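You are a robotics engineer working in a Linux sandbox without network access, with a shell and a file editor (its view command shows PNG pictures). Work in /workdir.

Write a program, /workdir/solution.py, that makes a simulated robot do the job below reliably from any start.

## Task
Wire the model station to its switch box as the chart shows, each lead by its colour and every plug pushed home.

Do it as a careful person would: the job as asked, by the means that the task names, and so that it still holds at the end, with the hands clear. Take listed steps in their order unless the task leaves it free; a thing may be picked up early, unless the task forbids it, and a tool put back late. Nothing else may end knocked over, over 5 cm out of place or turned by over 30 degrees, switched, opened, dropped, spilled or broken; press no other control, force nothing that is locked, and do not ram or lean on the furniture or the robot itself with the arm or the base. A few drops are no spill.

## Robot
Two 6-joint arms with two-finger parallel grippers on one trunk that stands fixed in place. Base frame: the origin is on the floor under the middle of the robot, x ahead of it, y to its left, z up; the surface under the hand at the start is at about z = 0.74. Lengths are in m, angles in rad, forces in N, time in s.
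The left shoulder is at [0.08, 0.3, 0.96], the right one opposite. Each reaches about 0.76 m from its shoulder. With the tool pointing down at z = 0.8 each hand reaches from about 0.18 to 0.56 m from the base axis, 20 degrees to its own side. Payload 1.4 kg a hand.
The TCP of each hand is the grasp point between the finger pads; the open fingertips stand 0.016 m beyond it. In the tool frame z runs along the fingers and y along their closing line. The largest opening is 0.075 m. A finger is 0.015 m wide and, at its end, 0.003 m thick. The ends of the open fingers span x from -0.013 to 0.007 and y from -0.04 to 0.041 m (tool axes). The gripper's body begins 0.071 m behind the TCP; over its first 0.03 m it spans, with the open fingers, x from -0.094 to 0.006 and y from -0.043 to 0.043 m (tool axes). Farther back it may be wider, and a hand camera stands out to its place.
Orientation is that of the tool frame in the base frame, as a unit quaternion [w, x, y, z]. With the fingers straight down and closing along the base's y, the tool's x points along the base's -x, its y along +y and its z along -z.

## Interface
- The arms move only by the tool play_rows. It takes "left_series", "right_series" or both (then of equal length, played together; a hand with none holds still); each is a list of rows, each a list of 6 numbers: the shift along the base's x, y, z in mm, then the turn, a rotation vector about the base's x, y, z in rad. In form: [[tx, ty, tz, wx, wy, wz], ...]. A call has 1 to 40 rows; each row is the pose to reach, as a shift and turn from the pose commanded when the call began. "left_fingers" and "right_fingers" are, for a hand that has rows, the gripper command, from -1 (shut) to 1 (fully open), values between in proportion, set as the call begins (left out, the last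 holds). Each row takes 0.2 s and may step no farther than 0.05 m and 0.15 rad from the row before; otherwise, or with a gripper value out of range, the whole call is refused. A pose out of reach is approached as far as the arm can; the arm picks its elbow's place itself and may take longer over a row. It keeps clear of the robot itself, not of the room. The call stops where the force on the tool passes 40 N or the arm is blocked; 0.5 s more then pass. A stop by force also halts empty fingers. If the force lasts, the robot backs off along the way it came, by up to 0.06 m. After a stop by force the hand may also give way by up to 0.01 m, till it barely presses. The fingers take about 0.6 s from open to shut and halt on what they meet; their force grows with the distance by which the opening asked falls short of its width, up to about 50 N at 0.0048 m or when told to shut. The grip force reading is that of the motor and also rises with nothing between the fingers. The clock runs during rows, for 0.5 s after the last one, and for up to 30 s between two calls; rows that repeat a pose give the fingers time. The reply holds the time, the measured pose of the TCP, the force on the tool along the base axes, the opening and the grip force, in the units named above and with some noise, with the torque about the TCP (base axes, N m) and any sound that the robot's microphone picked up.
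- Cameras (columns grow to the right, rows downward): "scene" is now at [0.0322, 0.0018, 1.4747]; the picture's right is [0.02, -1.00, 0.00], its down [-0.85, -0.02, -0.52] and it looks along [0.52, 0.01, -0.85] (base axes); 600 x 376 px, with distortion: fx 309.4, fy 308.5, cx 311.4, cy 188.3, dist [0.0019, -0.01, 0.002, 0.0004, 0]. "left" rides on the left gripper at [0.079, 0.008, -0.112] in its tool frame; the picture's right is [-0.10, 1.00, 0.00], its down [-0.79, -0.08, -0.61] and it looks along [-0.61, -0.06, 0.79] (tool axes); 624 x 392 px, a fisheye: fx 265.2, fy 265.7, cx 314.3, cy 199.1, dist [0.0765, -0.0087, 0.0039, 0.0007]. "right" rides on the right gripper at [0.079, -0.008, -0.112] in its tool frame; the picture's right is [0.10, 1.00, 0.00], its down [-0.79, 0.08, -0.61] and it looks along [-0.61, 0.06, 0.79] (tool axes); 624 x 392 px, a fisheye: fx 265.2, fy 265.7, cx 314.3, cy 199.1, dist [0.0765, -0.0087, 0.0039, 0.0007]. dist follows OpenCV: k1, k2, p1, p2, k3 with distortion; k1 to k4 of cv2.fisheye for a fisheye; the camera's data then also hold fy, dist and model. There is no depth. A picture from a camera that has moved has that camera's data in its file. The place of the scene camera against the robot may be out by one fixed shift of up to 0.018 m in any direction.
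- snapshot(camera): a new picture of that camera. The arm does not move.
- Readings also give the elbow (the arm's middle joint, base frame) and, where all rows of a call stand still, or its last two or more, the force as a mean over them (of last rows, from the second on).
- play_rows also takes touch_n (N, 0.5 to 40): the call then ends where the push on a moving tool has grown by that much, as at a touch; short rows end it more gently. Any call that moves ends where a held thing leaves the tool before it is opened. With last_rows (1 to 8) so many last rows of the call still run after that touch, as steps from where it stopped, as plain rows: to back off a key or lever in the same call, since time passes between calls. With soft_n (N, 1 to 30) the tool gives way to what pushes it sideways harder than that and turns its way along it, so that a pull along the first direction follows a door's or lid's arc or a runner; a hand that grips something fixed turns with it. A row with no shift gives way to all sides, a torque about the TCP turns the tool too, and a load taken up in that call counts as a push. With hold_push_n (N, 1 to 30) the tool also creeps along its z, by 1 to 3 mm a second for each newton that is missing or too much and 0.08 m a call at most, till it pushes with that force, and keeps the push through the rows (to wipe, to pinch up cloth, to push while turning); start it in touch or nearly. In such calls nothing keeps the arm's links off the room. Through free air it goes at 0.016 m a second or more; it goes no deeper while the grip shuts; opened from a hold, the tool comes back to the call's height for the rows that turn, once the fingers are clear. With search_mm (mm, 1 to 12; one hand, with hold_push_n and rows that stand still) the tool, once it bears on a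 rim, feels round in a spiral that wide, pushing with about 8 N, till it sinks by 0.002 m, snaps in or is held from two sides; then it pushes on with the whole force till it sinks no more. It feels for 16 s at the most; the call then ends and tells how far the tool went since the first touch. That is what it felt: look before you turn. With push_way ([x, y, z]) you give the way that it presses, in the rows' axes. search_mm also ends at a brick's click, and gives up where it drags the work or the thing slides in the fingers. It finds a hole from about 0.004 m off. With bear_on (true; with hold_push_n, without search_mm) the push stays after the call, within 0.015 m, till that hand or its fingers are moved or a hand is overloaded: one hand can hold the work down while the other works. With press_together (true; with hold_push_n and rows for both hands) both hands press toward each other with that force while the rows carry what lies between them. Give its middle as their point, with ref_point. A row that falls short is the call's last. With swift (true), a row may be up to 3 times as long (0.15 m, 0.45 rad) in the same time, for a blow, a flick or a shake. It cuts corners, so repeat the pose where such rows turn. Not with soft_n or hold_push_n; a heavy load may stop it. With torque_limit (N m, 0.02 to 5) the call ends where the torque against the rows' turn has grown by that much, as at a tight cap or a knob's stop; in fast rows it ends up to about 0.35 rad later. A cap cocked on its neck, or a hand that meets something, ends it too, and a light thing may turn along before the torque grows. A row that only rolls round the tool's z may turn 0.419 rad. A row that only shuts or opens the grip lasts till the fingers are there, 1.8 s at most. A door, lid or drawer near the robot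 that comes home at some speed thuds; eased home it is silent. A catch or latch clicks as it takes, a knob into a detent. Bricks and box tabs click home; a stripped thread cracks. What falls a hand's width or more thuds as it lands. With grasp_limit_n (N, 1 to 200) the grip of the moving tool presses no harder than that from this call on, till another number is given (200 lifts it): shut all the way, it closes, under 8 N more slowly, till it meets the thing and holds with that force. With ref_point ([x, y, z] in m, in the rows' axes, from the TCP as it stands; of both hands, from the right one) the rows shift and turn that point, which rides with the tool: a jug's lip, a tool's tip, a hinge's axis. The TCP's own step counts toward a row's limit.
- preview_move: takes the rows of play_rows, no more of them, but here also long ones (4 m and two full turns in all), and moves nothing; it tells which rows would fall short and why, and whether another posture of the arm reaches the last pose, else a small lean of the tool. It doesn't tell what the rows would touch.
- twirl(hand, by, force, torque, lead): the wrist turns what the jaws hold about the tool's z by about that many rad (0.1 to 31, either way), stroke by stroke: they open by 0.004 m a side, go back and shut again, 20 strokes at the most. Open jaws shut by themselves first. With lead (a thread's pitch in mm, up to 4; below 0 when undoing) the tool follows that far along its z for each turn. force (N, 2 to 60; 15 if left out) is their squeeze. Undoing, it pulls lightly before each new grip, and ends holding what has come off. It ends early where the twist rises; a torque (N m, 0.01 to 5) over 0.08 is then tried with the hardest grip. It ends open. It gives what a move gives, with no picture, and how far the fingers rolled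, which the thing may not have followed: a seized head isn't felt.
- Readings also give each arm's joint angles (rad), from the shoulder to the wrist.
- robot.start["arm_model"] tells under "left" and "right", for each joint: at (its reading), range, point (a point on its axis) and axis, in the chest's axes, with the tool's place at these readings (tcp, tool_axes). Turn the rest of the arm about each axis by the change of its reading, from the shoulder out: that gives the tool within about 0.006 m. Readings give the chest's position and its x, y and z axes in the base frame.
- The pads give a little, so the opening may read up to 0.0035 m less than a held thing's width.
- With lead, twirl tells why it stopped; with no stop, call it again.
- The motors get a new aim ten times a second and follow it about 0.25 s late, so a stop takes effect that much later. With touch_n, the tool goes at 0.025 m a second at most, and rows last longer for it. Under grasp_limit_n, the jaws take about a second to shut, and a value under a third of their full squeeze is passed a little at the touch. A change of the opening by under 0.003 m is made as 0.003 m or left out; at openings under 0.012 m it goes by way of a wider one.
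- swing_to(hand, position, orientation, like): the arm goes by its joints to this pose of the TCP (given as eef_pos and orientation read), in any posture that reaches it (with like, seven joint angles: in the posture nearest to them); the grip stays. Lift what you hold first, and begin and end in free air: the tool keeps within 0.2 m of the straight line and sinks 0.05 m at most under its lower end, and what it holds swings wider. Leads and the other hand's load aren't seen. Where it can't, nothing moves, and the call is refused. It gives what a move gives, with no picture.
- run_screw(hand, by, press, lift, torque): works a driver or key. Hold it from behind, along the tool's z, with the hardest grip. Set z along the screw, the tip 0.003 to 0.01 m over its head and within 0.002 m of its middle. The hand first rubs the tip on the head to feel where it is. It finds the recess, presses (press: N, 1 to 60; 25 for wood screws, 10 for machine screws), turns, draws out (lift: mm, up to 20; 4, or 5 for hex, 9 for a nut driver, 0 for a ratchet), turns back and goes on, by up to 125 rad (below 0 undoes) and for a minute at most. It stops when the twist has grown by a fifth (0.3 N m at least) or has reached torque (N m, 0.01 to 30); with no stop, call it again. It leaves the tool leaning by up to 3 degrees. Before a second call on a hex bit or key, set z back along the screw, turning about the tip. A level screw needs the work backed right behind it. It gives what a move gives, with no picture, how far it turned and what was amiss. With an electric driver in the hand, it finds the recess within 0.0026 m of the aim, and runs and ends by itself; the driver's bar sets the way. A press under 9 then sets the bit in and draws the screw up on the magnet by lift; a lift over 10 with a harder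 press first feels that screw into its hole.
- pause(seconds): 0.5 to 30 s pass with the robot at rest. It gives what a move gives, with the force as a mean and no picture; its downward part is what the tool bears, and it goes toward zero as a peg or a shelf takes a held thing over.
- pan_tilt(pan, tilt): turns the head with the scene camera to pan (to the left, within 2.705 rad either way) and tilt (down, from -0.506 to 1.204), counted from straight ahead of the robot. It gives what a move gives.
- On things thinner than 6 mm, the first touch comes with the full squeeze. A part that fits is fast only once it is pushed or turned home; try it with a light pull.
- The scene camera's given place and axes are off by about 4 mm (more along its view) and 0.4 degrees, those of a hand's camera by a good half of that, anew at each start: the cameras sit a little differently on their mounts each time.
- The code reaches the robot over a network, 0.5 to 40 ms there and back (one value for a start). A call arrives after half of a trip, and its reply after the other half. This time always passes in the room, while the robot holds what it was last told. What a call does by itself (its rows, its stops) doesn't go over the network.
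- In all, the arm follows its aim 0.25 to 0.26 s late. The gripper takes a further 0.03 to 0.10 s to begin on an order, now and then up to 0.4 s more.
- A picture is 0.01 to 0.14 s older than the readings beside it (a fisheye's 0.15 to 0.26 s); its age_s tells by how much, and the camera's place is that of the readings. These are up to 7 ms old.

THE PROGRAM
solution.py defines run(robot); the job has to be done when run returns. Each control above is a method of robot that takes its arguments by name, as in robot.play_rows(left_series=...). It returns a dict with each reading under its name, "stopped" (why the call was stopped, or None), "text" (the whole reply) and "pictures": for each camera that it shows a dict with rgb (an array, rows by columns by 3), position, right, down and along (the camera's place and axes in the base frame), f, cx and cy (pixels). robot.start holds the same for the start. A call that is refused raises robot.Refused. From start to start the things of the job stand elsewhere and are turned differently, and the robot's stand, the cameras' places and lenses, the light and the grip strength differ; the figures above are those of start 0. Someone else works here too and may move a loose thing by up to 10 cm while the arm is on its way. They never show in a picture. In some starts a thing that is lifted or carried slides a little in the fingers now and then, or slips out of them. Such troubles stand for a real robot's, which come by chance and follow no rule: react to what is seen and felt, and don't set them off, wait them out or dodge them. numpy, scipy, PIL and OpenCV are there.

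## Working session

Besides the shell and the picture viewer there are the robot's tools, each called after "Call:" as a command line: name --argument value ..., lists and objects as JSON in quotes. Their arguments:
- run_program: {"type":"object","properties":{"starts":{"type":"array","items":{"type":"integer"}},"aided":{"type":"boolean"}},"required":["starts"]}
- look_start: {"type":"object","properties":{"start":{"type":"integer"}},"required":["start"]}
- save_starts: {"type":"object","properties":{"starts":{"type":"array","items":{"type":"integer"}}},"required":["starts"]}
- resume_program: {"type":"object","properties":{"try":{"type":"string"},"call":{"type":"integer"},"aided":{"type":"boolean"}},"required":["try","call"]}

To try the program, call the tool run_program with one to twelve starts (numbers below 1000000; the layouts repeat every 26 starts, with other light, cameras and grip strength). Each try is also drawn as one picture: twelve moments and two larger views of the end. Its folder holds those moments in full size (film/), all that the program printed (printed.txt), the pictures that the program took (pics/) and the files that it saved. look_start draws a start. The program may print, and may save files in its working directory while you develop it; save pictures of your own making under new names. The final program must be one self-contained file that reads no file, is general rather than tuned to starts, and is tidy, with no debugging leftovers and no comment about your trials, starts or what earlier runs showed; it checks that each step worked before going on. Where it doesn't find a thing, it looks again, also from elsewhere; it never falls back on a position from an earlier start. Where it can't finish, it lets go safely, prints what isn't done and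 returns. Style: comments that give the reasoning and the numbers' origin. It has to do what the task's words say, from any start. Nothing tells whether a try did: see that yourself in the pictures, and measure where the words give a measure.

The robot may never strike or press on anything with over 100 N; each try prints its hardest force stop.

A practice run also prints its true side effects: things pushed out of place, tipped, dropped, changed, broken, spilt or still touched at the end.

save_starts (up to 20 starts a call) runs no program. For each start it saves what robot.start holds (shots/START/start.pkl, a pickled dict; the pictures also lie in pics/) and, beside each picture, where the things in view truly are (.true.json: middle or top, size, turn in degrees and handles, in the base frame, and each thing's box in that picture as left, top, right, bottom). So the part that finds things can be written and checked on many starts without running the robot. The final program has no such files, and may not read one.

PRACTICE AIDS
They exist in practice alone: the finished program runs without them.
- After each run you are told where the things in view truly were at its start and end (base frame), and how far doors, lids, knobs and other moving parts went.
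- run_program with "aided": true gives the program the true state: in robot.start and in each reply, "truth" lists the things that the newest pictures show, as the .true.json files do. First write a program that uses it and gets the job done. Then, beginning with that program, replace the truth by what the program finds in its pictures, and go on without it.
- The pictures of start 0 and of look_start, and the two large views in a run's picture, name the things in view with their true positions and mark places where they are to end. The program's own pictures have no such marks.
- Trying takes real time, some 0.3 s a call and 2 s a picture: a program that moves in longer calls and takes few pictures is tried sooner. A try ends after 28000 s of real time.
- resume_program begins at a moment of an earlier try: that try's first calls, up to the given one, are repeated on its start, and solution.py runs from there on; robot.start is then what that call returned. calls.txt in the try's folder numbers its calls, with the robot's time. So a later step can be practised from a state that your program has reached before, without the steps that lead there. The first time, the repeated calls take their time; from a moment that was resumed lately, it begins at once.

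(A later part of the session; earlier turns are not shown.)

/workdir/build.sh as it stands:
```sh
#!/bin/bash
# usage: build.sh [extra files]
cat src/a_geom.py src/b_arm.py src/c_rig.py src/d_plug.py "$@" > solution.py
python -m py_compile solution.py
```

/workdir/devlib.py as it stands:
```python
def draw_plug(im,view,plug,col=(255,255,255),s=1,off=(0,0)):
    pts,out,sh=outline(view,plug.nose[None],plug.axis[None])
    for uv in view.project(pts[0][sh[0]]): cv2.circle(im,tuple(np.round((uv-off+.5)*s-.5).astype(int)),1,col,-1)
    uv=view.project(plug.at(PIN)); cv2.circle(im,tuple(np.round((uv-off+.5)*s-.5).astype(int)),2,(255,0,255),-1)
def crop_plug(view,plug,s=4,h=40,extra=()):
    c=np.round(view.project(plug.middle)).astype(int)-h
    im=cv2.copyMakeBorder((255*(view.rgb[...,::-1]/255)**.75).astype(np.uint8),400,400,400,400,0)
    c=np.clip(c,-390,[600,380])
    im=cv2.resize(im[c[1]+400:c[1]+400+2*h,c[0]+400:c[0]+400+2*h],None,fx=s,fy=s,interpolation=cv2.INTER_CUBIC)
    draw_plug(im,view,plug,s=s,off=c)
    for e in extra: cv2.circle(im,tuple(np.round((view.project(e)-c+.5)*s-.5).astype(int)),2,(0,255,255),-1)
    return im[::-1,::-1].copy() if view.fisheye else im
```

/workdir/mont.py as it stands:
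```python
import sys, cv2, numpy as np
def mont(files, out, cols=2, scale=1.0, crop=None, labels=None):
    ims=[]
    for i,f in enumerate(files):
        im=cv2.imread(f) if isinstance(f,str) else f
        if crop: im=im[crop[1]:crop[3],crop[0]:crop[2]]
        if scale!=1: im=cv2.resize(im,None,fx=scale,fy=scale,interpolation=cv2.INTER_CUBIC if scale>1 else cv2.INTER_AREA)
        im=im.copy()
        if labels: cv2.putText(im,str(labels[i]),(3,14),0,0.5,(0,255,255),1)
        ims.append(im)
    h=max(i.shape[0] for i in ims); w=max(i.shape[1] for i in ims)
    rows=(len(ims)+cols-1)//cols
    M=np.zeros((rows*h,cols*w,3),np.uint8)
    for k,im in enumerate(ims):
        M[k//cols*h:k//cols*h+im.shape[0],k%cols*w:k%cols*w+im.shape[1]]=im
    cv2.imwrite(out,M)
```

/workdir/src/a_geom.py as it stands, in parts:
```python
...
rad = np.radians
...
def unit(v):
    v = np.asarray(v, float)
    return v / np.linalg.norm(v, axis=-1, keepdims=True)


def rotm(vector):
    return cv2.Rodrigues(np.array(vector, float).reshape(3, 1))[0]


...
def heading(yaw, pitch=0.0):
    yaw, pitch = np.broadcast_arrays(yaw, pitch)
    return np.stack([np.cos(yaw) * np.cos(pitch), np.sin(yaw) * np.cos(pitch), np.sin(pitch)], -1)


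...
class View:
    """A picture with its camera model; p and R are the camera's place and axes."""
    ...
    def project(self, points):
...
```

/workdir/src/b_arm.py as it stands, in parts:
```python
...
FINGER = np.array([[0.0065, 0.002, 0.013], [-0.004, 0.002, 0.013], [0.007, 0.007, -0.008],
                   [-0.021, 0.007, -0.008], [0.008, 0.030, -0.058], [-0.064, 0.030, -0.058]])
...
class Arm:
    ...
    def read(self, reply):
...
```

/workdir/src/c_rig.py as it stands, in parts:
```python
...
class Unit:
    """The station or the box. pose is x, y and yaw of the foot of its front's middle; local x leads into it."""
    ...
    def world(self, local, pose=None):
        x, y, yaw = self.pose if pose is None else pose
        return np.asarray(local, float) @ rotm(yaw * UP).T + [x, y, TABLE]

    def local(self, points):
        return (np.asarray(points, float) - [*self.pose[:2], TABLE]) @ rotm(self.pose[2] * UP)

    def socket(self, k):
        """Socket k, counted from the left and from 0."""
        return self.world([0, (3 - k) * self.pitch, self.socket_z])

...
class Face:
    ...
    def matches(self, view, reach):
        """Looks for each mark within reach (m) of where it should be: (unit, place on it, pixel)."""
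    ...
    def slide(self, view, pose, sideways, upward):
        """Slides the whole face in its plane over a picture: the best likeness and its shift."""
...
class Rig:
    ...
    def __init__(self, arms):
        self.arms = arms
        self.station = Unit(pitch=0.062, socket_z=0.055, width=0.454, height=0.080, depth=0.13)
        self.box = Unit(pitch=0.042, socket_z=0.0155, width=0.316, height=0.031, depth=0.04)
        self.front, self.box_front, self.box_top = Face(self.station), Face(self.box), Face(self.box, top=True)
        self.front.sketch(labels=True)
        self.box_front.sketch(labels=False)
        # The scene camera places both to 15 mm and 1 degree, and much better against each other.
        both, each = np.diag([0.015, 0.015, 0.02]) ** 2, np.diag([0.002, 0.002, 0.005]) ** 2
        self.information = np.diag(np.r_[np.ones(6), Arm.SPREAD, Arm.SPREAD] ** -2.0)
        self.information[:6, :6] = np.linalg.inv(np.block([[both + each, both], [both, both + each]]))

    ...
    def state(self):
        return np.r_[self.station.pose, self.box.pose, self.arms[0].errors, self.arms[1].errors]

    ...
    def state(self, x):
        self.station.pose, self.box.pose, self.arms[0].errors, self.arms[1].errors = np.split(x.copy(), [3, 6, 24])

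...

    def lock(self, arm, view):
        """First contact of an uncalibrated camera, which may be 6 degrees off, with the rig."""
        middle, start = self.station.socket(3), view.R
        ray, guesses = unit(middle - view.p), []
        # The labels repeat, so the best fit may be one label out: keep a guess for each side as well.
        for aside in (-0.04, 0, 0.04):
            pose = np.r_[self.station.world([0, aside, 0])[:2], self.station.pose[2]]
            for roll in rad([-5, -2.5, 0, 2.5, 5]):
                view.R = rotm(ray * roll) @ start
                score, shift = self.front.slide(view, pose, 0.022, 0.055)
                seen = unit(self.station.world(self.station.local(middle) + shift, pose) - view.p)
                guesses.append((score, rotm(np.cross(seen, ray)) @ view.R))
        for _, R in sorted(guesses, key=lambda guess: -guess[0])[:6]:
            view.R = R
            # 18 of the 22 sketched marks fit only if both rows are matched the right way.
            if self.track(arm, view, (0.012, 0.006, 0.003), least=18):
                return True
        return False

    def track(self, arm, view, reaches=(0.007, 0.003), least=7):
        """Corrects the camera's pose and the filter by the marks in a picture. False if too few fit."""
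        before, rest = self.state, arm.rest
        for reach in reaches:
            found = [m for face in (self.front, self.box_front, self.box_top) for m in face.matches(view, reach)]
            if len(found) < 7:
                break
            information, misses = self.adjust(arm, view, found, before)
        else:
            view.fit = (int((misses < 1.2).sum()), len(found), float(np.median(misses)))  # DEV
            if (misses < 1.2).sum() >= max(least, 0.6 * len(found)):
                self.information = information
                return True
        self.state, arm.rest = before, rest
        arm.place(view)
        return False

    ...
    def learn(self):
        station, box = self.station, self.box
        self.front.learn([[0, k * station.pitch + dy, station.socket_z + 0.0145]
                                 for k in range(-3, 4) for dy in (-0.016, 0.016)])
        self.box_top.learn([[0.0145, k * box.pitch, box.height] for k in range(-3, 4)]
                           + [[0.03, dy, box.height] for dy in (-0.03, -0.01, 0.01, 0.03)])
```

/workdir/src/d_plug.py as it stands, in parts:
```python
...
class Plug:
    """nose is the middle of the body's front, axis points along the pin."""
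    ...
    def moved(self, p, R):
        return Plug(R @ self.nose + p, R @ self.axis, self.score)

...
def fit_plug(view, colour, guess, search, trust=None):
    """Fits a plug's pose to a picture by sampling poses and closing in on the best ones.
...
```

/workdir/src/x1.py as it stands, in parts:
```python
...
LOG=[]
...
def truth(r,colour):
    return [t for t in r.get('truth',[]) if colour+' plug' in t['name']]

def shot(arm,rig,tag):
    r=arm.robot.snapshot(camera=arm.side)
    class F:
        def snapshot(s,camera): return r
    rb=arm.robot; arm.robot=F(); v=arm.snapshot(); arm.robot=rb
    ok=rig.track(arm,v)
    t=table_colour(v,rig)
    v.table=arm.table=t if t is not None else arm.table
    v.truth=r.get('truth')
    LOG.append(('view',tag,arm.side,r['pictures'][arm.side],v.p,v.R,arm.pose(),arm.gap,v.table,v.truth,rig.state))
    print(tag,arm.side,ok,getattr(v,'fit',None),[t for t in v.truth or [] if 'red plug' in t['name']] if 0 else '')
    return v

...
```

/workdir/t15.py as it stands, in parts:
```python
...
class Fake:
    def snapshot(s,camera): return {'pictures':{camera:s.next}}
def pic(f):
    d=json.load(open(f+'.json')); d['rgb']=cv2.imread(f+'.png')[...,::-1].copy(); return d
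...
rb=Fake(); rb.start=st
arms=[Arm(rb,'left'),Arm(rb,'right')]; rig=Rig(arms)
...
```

View /workdir/v/a.png

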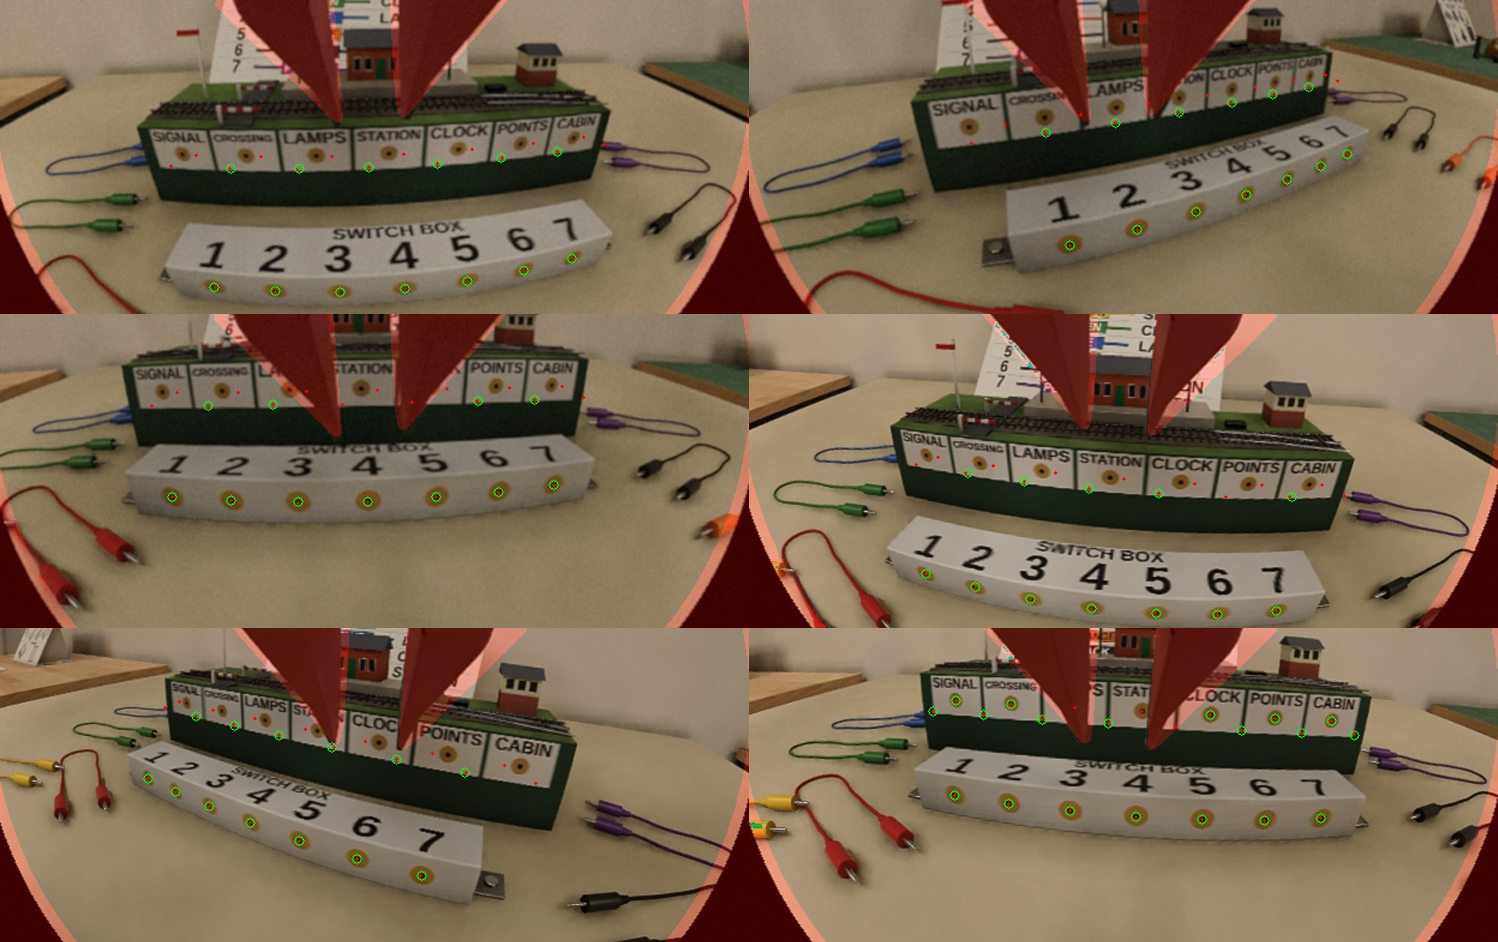

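```bash
cd /workdir && cat > t16.py <<'EOF'
exec(open('t15.py').read().split('ims=[]')[0])
a=arms[0]; a.read([m[4] for m in moves if abs(m[4]['time_s']-7.7)<.05][0]); rb.next=pic(D+'pics/006_left')
view=a.snapshot(); self=rig
middle, start = self.station.socket(3), view.R
ray, guesses = unit(middle - view.p), []
for aside in (-0.04, 0, 0.04):
    pose = np.r_[self.station.world([0, aside, 0])[:2], self.station.pose[2]]
    for roll in rad([-5, -2.5, 0, 2.5, 5]):
        view.R = rotm(ray * roll) @ start
        score, shift = self.front.slide(view, pose, 0.022, 0.055)
        seen = unit(self.station.world(self.station.local(middle) + shift, pose) - view.p)
        view.R=rotm(np.cross(seen, ray)) @ view.R
        print(aside,np.degrees(roll),round(score,2),shift,[len(f.matches(view,0.012)) for f in (rig.front,rig.box_front)])
EOF
python t16.py
```

```text
-0.04 -5.0 0.65 [-0.      0.0216 -0.0312] [4, 4]
-0.04 -2.5 0.75 [-0.      0.0168 -0.0312] [6, 0]
-0.04 0.0 0.64 [-0.      0.012  -0.0336] [3, 0]
-0.04 2.5 0.47 [-0.      0.0072 -0.0336] [2, 3]
-0.04 5.0 0.28 [ 0.     -0.     -0.0384] [3, 5]
0 -5.0 0.66 [ 0.     -0.0168 -0.0312] [3, 4]
0 -2.5 0.75 [ 0.     -0.0216 -0.0312] [4, 1]
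0 0.0 0.63 [ 0.     -0.0216 -0.0336] [6, 0]
0 2.5 0.45 [ 0.     -0.0024 -0.0312] [7, 1]
0 5.0 0.25 [ 0.     -0.0024 -0.0336] [5, 0]
0.04 -5.0 0.66 [ 0.     -0.0096 -0.0336] [3, 2]
0.04 -2.5 0.75 [ 0.     -0.0144 -0.0312] [5, 0]
0.04 0.0 0.63 [ 0.     -0.0144 -0.0312] [3, 1]
0.04 2.5 0.45 [ 0.     -0.0168 -0.0288] [1, 3]
0.04 5.0 0.26 [-0.      0.0216 -0.0264] [5, 0]
```

```bash
cd /workdir && python - <<'EOF'
import re
s=open('src/c_rig.py').read()
a=s.index('    def lock(self'); b=s.index('    def track(self')
new='''    def lock(self, arm, view):
        """First contact of an uncalibrated camera, which may be 6 degrees and 2 cm off, with the rig."""
        middle = self.station.socket(3)
        ray = unit(middle - view.p)

        def aim(sideways, upward):
            score, shift = self.front.slide(view, self.station.pose, sideways, upward)
            seen = unit(self.station.world(self.station.local(middle) + shift) - view.p)
            view.R = rotm(np.cross(seen, ray)) @ view.R
            return score, view.p, view.R

        _, p, R = aim(0, 0.06)
        guesses = []
        for nearer in np.linspace(-0.024, 0.024, 7):
            for roll in rad(np.linspace(-6, 6, 9)):
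                view.p, view.R = p + nearer * ray, rotm(ray * roll) @ R
                aim(0.05, 0.012)
                guesses.append(aim(0.01, 0.005))
        for _, view.p, view.R in sorted(guesses, key=lambda guess: -guess[0])[:8]:
            # The labels repeat, but 17 of the 22 sketched marks fit only if both rows are matched the right way.
            if self.track(arm, view, (0.012, 0.006, 0.003), least=17):
                return True
        return False

'''
s=s[:a]+new+s[b:]
s=s.replace("height=0.031, depth=0.04)","height=0.031, depth=0.044)").replace("[[0.03, dy, box.height]","[[0.036, dy, box.height]")
open('src/c_rig.py','w').write(s)
EOF
time python t15.py
cat > src/z_rec.py <<'EOF'


import pickle as _pk, traceback as _tb
np.set_printoptions(precision=4, suppress=True, linewidth=200)
class _Rec:
    def __init__(s, robot):
        s.robot, s.calls, s.start, s.Refused = robot, [], robot.start, robot.Refused
    def __getattr__(s, name):
        def call(**k):
            r = getattr(s.robot, name)(**k)
            d = dict(r)
            if d.get("pictures"):
                d["pictures"] = {c: {**p, "rgb": cv2.imencode(".png", np.asarray(p["rgb"], np.uint8))[1]} for c, p in d["pictures"].items()}
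            s.calls.append((name, k, d))
            s.last = r
            return r
        return call
_run = run
def run(robot):
    rec = _Rec(robot)
    try:
        _run(rec)
    finally:
        _pk.dump((dict(robot.start), rec.calls, globals().get("LOG")), open("log.pkl", "wb"))
EOF
```

```text
006_left True (22, 22, 0.3249343654752566)
008_left True (19, 20, 0.30853621739324405)
010_left True (18, 18, 0.3499571769372118)
024_right True (22, 22, 0.2538580875371485)
026_right True (21, 21, 0.2599610476359117)
028_right True (19, 19, 0.2693136719079608)
real	0m3.848s
user	0m3.871s
sys	0m0.051s
```

```bash
cd /workdir && python - <<'EOF'
s=open('src/z_rec.py').read()
s=s.replace('''    try:
        _run(rec)
    finally:
''','''    import sys, io
    out, sys.stdout = sys.stdout, open("dev.txt", "w")
    try:
        _run(rec)
    except Exception:
        print(_tb.format_exc()); raise
    finally:
        sys.stdout.close(); sys.stdout = out
        print("".join(l for l in open("dev.txt") if l.startswith("!"))[-600:])
''')
open('src/z_rec.py','w').write(s)
s=open('src/x1.py').read()
s=s.replace('''def run(robot):
    try: go(robot)
    finally: pickle.dump((dict(robot.start),LOG),open('log.pkl','wb'))

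def go(robot):''','def run(robot):')
s=s.replace("return [t for t in r.get('truth',[]) if colour+' plug' in t['name']]","return [(t['centre'],t['yaw'],t['tilt']) for t in r.get('truth') or [] if colour+' plug' in t['name']]")
s=s.replace("LOG.append(('view',tag,arm.side,r['pictures'][arm.side],","LOG.append(('view',tag,arm.side,len(rb.calls)-1,")
open('src/x1.py','w').write(s)
EOF
./build.sh src/x1.py src/z_rec.py
```

```text
(no output)
```

Call:
run_program --starts '[4]' --aided true

```text
start 4: the program ran to its end; ended at 94 s after 86 calls; force stops 0; side effects: none; picture: runs/010_start4/film.png
truly, at the start (base frame, m): red lead middle [0.398, 0.241, 0.743]; red plug middle [0.344, 0.166, 0.746], turned 150.0 degrees; red plug middle [0.381, 0.15, 0.746], turned -15.0 degrees; yellow lead middle [0.319, 0.346, 0.743]; yellow plug middle [0.338, 0.255, 0.746], turned 29.0 degrees; yellow plug middle [0.373, 0.272, 0.746], turned -162.0 degrees; green lead middle [0.48, 0.351, 0.743]; green plug middle [0.475, 0.259, 0.746], turned -177.0 degrees; green plug middle [0.515, 0.266, 0.746], turned -176.0 degrees; blue lead middle [0.578, 0.381, 0.743]; blue plug middle [0.589, 0.289, 0.746], turned 23.0 degrees; blue plug middle [0.626, 0.302, 0.746], turned 47.0 degrees; orange lead middle [0.329, -0.325, 0.743]; orange plug middle [0.309, -0.235, 0.746], turned 7.0 degrees; orange plug middle [0.349, -0.235, 0.746], turned 7.0 degrees; black lead middle [0.435, -0.339, 0.743]
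truly, at the end (base frame, m): red lead middle [0.372, 0.212, 0.743]; red plug middle [0.325, 0.15, 0.746], turned 163.0 degrees; red plug middle [0.395, 0.126, 0.746], turned -124.0 degrees; yellow lead middle [0.319, 0.346, 0.743]; yellow plug middle [0.338, 0.255, 0.746], turned 29.0 degrees; yellow plug middle [0.373, 0.272, 0.746], turned -160.0 degrees; green lead middle [0.48, 0.351, 0.743]; green plug middle [0.475, 0.259, 0.746], turned -177.0 degrees; green plug middle [0.515, 0.266, 0.746], turned -176.0 degrees; blue lead middle [0.578, 0.381, 0.743]; blue plug middle [0.589, 0.289, 0.746], turned 23.0 degrees; blue plug middle [0.626, 0.302, 0.746], turned 47.0 degrees; orange lead middle [0.329, -0.325, 0.743]; orange plug middle [0.309, -0.235, 0.746], turned 7.0 degrees; orange plug middle [0.349, -0.235, 0.746], turned 7.0 degrees; black lead middle [0.435, -0.339, 0.743]
```

```bash
cd /workdir && d=$(ls -d runs/* | tail -1); cut -c1-200 $d/dev.txt; ls $d/pics | grep png | tr '\n' ' '
```

```text
[([0.344, 0.166, 0.746], 150.0, 90), ([0.381, 0.15, 0.746], -15.0, 90)]
left cal True (22, 22, 0.3281930279731864) 8.4
left cal True (20, 20, 0.2545807564327954) 10.7
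left cal True (18, 18, 0.269429316500291) 12.4
left cal True (20, 20, 0.31032445059162067) 14.1
left cal True (9, 9, 0.33794912345338096) 17.0
left cal True (9, 9, 0.26722256836810265) 18.7
left cal True (8, 8, 0.2586353452545791) 20.5
right cal True (22, 22, 0.30760165223307556) 27.6
right cal True (20, 20, 0.24087578176618735) 29.7
right cal True (18, 19, 0.2930319717688174) 31.4
right cal True (20, 20, 0.2138680580056322) 33.1
right cal True (11, 11, 0.276760910742563) 36.0
right cal True (9, 9, 0.2890997438089828) 37.7
right cal False None 39.4
[ 0.542   0.0024 -0.01  ] [0.5299 0.0044 0.0068]
scene [0.3868 0.1587 0.746 ] -112.72328190335233 0.7031695938110352
over0.08 left True (25, 25, 0.22828373569579713) 
hand [0.3896 0.1562 0.746 ] -113.32853962889637 0.9562480577400753
over0.035 left True (20, 20, 0.18564803802654273) 
hand [0.3902 0.1574 0.7459] -113.54179080239287 0.8786639737231391
over0.018 left True (19, 19, 0.16844501314224594) 
hand [0.3906 0.1582 0.7458] -113.35458329900777 0.8282653144427709
settle 0.00029305446745633227
down [-0.8137  1.6363 -1.9134] [ 1.  -0.2  3.3]
down left True (14, 14, 0.09877154042278119) 
shut 0.0108 [ 1.8622  1.2649 -1.6051]
shut left True (13, 13, 0.11161527421755169) 
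lifted left True (20, 20, 0.19872849412771382) 
[([0.342, 0.167, 0.746], 157.0, 90), ([0.38, 0.149, 0.793], -14.0, 90)]
guess [0.3873 0.1574 0.7922] [-0.3975 -0.9176  0.005 ]
fit [0.3877 0.1555 0.791 ] [-0.4047 -0.9142 -0.0216] 0.561441127038919
held [-0.0126 -0.0004  0.0203] [-0.8102 -0.0047  0.5862]
watch room 1.1279716894388698
settle 0.0010871970223034085
before0.02 left True (20, 20, 0.13843510951974203) 
[([0.328, 0.158, 0.746], -179.0, 90), ([0.379, 0.126, 0.756], 127.0, 91)]
fit [0.3792 0.129  0.7547] [0.996  0.0073 0.0893] 0.5435704774581469
held [-0.0137 -0.0006  0.0212] [-0.8611  0.0039  0.5084]
side right True (25, 25, 0.15284544958126636) 
settle 0.0005620899083881923
before0.004 left True (22, 22, 0.11109728358976054) 
[([0.327, 0.157, 0.746], -180.0, 90), ([0.394, 0.126, 0.757], 24.0, 86)]
fit [0.396  0.1283 0.7558] [ 0.9999 -0.0039  0.0131] 0.6380134729402406
held [-0.0144 -0.0005  0.0218] [-0.8681 -0.0025  0.4963]
side right True (25, 25, 0.12479607640228071) 
settle 0.0005206199853862321
side right True (25, 25, 0.11324994308762336) 
push 0.001 0 nose [-15.7304   0.9324   0.5524] [1.     0.0036 0.0032] [-2.   0.2 -0.2] None []
push0 right True (25, 25, 0.09995924257067307) 
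[([0.327, 0.157, 0.746], -180.0, 90), ([0.395, 0.127, 0.757], 20.0, 86)]
push 0.003 1 nose [-15.0822   1.0051   0.5117] [ 1.      0.0038 -0.0091] [-3.5  1.4  0.3] None []
push1 right True (25, 25, 0.09412167081230886) 
[([0.327, 0.157, 0.746], -180.0, 90), ([0.395, 0.127, 0.757], 17.0, 85)]
push 0.005 3 nose [-14.3848   0.9979   0.1602] [ 0.9999  0.0026 -0.011 ] [-5.7  1.8  0.7] None []
push3 right True (25, 25, 0.0893134733631016) 
[([0.327, 0.157, 0.746], 180.0, 90), ([0.395, 0.127, 0.756], 15.0, 85)]
push 0.008 6 nose [-13.2419   1.4159  -0.2236] [ 0.9998 -0.0042 -0.0189] [-8.9  0.7  0.7] None []
push6 right True (25, 25, 0.09844166553031959) 
[([0.327, 0.157, 0.746], 180.0, 90), ([0.395, 0.127, 0.756], 15.0, 84)]
push 0.011 10 nose [-11.9617   1.2872   0.0682] [ 0.9997 -0.0046 -0.0231] [-12.5   1.3   1.7] None []
push10 right True (25, 25, 0.09769929003622439) 
[([0.327, 0.157, 0.746], 180.0, 90), ([0.395, 0.127, 0.756], 14.0, 84)]
push 0.014 14 nose [-10.568    1.2552   0.6071] [ 0.9997 -0.0064 -0.025 ] [-17.3   0.7   2.5] None []
push14 right True (25, 25, 0.09368647940346352) 
[([0.327, 0.157, 0.746], 180.0, 90), ([0.395, 0.127, 0.756], 13.0, 83)]
push 0.014 18 nose [-9.5506  1.4698  0.9644] [ 0.9997 -0.0063 -0.023 ] [-22.4   1.5   3.1] None []
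push18 right True (25, 25, 0.08534057542427935) 
[([0.327, 0.157, 0.746], 180.0, 90), ([0.395, 0.127, 0.756], 13.0, 83)]
push 0.014 22 nose [-8.5142  1.5671  1.5843] [ 0.9998 -0.0024 -0.0188] [-24.5   1.1   2.8] None []
push22 right True (25, 25, 0.09758694184379514) 
[([0.327, 0.157, 0.746], 180.0, 90), ([0.395, 0.127, 0.756], 13.0, 83)]
push 0.014 26 nose [-29.7742   6.1359  -4.4253] [ 0.9939 -0.0203 -0.1086] [-2.6  0.8  0.6] stopped in row 5 (left hand): the arm was blocked; the commanded pose is now the measured one []
push26 right True (25, 25, 0.0729770950492892) 
[([0.327, 0.157, 0.746], 180.0, 90), ([0.38, 0.132, 0.753], 5.0, 79)]
push 0.014 0 nose [-13.8484   2.8406  -9.365 ] [ 0.9992 -0.008  -0.0388] [-9.   2.4  4.3] None []
push0 right True (25, 25, 0.07924101276406166) 
[([0.327, 0.156, 0.746], 178.0, 90), ([0.395, 0.129, 0.747], 6.0, 83)]
home left True (11, 11, 0.11002483032465886) 
after left True (39, 39, 0.21682531817758485) 
after right True (25, 25, 0.08340532253410132) 
000_left.png 000_right.png 000_scene.png 003_scene.png 006_left.png 008_left.png 010_left.png 013_left.png 015_left.png 017_left.png 020_left.png 024_right.png 026_right.png 028_right.png 031_right.png 033_right.png 035_right.png 038_right.png 042_left.png 044_left.png 046_left.png 051_left.png 053_left.png 055_left.png 066_left.png 067_right.png 069_left.png 070_right.png 072_right.png 074_right.png 076_right.png 078_right.png 081_right.png 083_right.png 085_right.png 088_right.png 090_right.png 092_right.png 095_right.png 096_left.png 099_left.png 100_right.png 
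```

```bash
cd /workdir && cat > dv.py <<'EOF'
import pickle,time,sys,json,glob
from mont import *
for f in ('a_geom','b_arm','c_rig','d_plug'): exec(open(f'src/{f}.py').read())
exec(open('devlib.py').read())
np.set_printoptions(precision=4,suppress=True,linewidth=200)
def load(run):
    d=sorted(glob.glob(f'runs/{run}*'))[-1]
    st,C,L=pickle.load(open(d+'/log.pkl','rb'))
    return st,C,L
def picture(C,i):
    (c,p),=C[i][2]['pictures'].items()
    return {**p,'rgb':cv2.imdecode(p['rgb'],1)}
def logview(C,l):
    v=View(picture(C,l[3])); v.p,v.R=l[4],l[5]; v.table=l[8]; v.tag=l[1]; v.hand=l[6]; v.gap=l[7]; v.truth=l[9]; v.state=l[10]; return v
def zoom(view,pt,s=6,h=30,pts=(),w=None,gamma=.7):
    w=w or h
    c=np.round(view.project(pt)).astype(int)-[w,h]
    im=cv2.copyMakeBorder((255*(view.rgb[...,::-1]/255)**gamma).astype(np.uint8),400,400,400,400,0)
    c=np.clip(c,-390,[600,380])
    im=cv2.resize(im[c[1]+400:c[1]+400+2*h,c[0]+400:c[0]+400+2*w],None,fx=s,fy=s,interpolation=cv2.INTER_CUBIC)
    for e in pts: cv2.circle(im,tuple(np.round((view.project(e)-c+.5)*s-.5).astype(int)),2,(0,255,255),-1)
    return im[::-1,::-1].copy() if view.fisheye else im
EOF
cat > t17.py <<'EOF'
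from dv import *
st,C,L=load('010')
V=[logview(C,l) for l in L if l[0]=='view']
ims=[];lab=[]
for v in V:
    box=Unit(0.042,0.0155,0.316,0.031,0.044); box.pose=v.state[3:6]
    s=box.socket(0)
    if v.tag in('side','push0','push10','push22','before0.004','before0.02'):
        ims.append(zoom(v,s-[0.02,0,0],5,28,[s,s-[0.014,0,0],s-[0.038,0,0]],w=45)); lab.append(v.tag)
mont(ims,'v/a.png',3,labels=lab)
EOF
python t17.py
```

```text
(no output)
```

View /workdir/v/a.png

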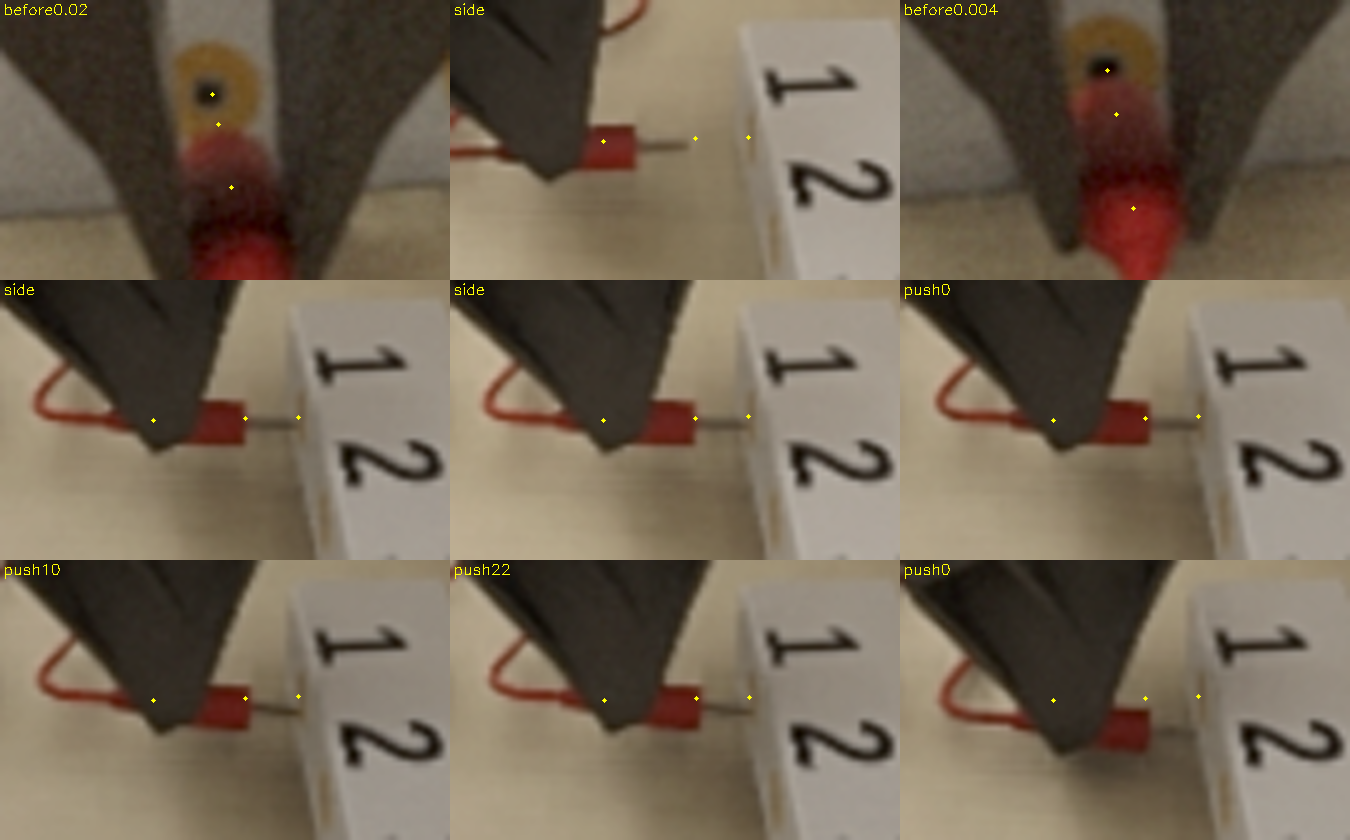

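```bash
cd /workdir && cat > t18.py <<'EOF'
from dv import *
st,C,L=load('010')
V=[logview(C,l) for l in L if l[0]=='view']
ims=[];lab=[]
pl=Plug(np.array([0.3896,0.1562,0.746])+heading(rad(-113.3))*.012,heading(rad(-113.3)))
for v in V[:5]:
    p=fit_plug(v,'red',pl,(0.002,0.002,1e-4,0.05,1e-3))
    print(v.tag,p.middle,np.degrees(p.yaw),p.score,v.p,v.hand[0])
    ims.append(crop_plug(v,p,5,36,extra=[f for f in (np.vstack([FINGER[:2]+[0,v.gap/2,0]])@v.hand[1].T+v.hand[0])])); lab.append(v.tag)
v=V[5]; ims.append(crop_plug(v,pl.moved(np.array([0,0,.047]),np.eye(3)),5,36)); lab.append(v.tag)
for v in V[6:10]:
    g=Plug([0.396+.012-(.016 if len(ims)<8 else 0),0.1283,0.7558],[1,0,0])
    p=fit_plug(v,'red',g,(0.003,0.001,0.002,0.02,0.05),(0.01,0.002,0.004,0.03,0.2)); print(v.tag,p.nose,p.axis,p.score)
    ims.append(crop_plug(v,p,5,36)); lab.append(v.tag)
mont(ims,'v/a.png',4,labels=lab)
EOF
python t18.py
```

```text
over0.08 [0.3896 0.1561 0.7459] -113.30582839266732 0.956238180398941 [0.4446 0.2779 0.8811] [0.3906 0.1655 0.8326]
over0.035 [0.3901 0.1573 0.7459] -113.40330090848278 0.8794835980449405 [0.4499 0.2745 0.8404] [0.3949 0.1623 0.7921]
over0.018 [0.3906 0.1583 0.7459] -113.4805969093486 0.8264035314321518 [0.4496 0.2746 0.8231] [0.3936 0.1627 0.7754]
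down [0.3908 0.1606 0.7457] -113.3191404085218 0.6616895297398935 [0.4484 0.277  0.8015] [0.3916 0.1656 0.7536]
shut [0.3929 0.1593 0.7459] -113.94277458156937 0.5728734007248512 [0.4513 0.2763 0.802 ] [0.3951 0.1651 0.7539]
before0.02 [0.3984 0.1286 0.7531] [0.9932 0.0099 0.1164] 0.5989243354116167
side [0.3949 0.128  0.7531] [ 0.9998  0.0054 -0.0216] 0.40001995654420025
before0.004 [0.4132 0.1281 0.7539] [0.9986 0.0016 0.0537] 0.6543611019849778
side [0.4103 0.1283 0.754 ] [ 0.9984  0.0038 -0.0561] 0.43033273197699656
```

View /workdir/v/a.png

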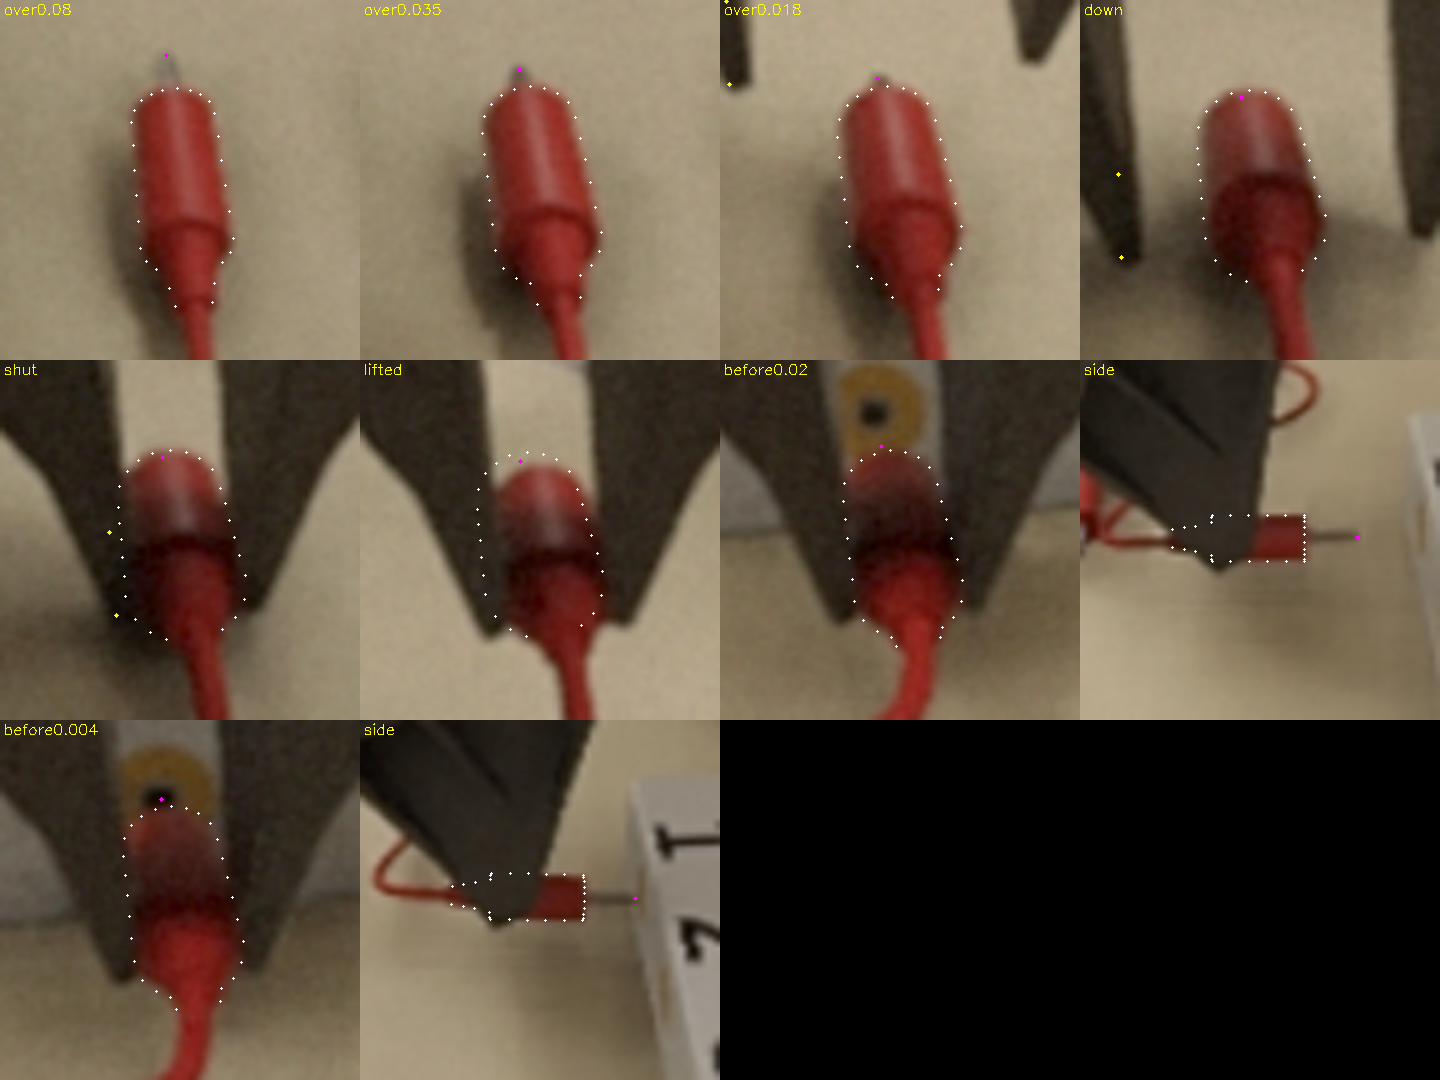

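```bash
cd /workdir && cat > t19.py <<'EOF'
from dv import *
st,C,L=load('010')
names={}
for n,k,r in C:
    for t in r.get('truth') or []:
        names.setdefault(t['name'],t)
for n,t in names.items(): print(t)
i=[i for i,c in enumerate(C) if c[2].get('stopped')][0]
print(C[i][2]['text']); print(C[i][1])
EOF
python t19.py | cut -c1-420
```

```text
{'name': 'red lead', 'centre': [0.398, 0.241, 0.743], 'corners': [[0.353, 0.187, 0.746], [0.39, 0.171, 0.746], [0.433, 0.285, 0.742], [0.405, 0.297, 0.742]], 'top_z': 0.746}
{'name': 'red plug', 'centre': [0.344, 0.166, 0.746], 'size': [0.012, 0.012, 0.05], 'yaw': 150.0, 'tilt': 90, 'foot_top_z': [0.74, 0.752]}
{'name': 'yellow lead', 'centre': [0.319, 0.346, 0.743], 'corners': [[0.285, 0.391, 0.742], [0.329, 0.276, 0.746], [0.364, 0.293, 0.746], [0.31, 0.403, 0.742]], 'top_z': 0.746}
{'name': 'yellow plug', 'centre': [0.338, 0.255, 0.746], 'size': [0.012, 0.012, 0.05], 'yaw': 29.0, 'tilt': 90, 'foot_top_z': [0.74, 0.753]}
{'name': 'green lead', 'centre': [0.48, 0.351, 0.743], 'corners': [[0.456, 0.397, 0.742], [0.471, 0.281, 0.746], [0.511, 0.288, 0.746], [0.484, 0.404, 0.742]], 'top_z': 0.746}
{'name': 'green plug', 'centre': [0.475, 0.259, 0.746], 'size': [0.012, 0.012, 0.05], 'yaw': -177.0, 'tilt': 90, 'foot_top_z': [0.74, 0.752]}
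{'name': 'blue lead', 'centre': [0.578, 0.381, 0.743], 'corners': [[0.549, 0.43, 0.742], [0.581, 0.311, 0.746], [0.619, 0.324, 0.746], [0.571, 0.438, 0.742]], 'top_z': 0.746}
{'name': 'blue plug', 'centre': [0.589, 0.289, 0.746], 'size': [0.012, 0.012, 0.05], 'yaw': 23.0, 'tilt': 90, 'foot_top_z': [0.74, 0.753]}
{'name': 'orange lead', 'centre': [0.329, -0.325, 0.743], 'corners': [[0.311, -0.376, 0.742], [0.343, -0.374, 0.742], [0.349, -0.258, 0.746], [0.309, -0.258, 0.746]], 'top_z': 0.746}
{'name': 'orange plug', 'centre': [0.309, -0.235, 0.746], 'size': [0.012, 0.012, 0.05], 'yaw': 7.0, 'tilt': 90, 'foot_top_z': [0.74, 0.752]}
{'name': 'black lead', 'centre': [0.435, -0.339, 0.743], 'corners': [[0.4, -0.278, 0.746], [0.433, -0.395, 0.742], [0.462, -0.388, 0.742], [0.439, -0.269, 0.746]], 'top_z': 0.746}
time_s: 65.8
left_eef_pos: [0.3649, 0.129, 0.7641]
left_orientation: [0.299, 0.014, 0.954, 0.014]
left_force: [-0.3, 0.0, -0.1]
left_ft_torque: [-0.01, 0.01, -0.02]
left_finger_gap: 0.0108
left_grip_force: 57.8
left_joint angles: [0.62, 0.421, 0.0, 2.379, -0.164, 1.925, 0.499]
left_elbow: [0.1641, 0.2258, 1.201]
right_eef_pos: [0.3925, -0.0376, 0.8976]
right_orientation: [0.179, -0.603, 0.757, 0.174]
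right_force: [1.0, 1.4, -1.2]
right_ft_torque: [0.0, 0.01, -0.01]
right_finger_gap: 0.0752
right_grip_force: 0.0
right_joint angles: [0.586, 0.426, 0.0, 1.653, 0.717, 1.196, -0.693]
right_elbow: [0.168, -0.2288, 1.2]
right hand out of reach, approached as far as the arm can: row 14 (row 14: the arm would meet the other arm; short by 0.029 m and 0.0 rad)
right joints allow a turn about the tool's z of: [2.793, -1.396]
chest position: [0.0001, 0.0001, 0.9599]
chest axes: [[1.0, 0.0, 0.0], [0.0, 1.0, 0.0], [0.0, 0.0, 1.0]]
head pan, tilt: [-0.021, 1.004]
stops so far: 1
stopped in row 14 (left hand): the arm was blocked (arm near the other arm); the commanded pose is now the measured one
{'right_series': [[11.13683, 35.67515, -8.05898, 0.01128, -0.04132, 0.11483], [21.5864, 70.37983, -16.66618, 0.02465, -0.08239, 0.22516], [32.12872, 104.94745, -25.26046, 0.04123, -0.12287, 0.33637], [42.82296, 139.42876, -33.84519, 0.06123, -0.16292, 0.44832], [53.69971, 173.89241, -42.40807, 0.08494, -0.20258, 0.56087], [64.75973, 208.40465, -50.92463, 0.11259, -0.2418, 0.67383], [75.98097, 243.0147, -59.36488, 0.1
```

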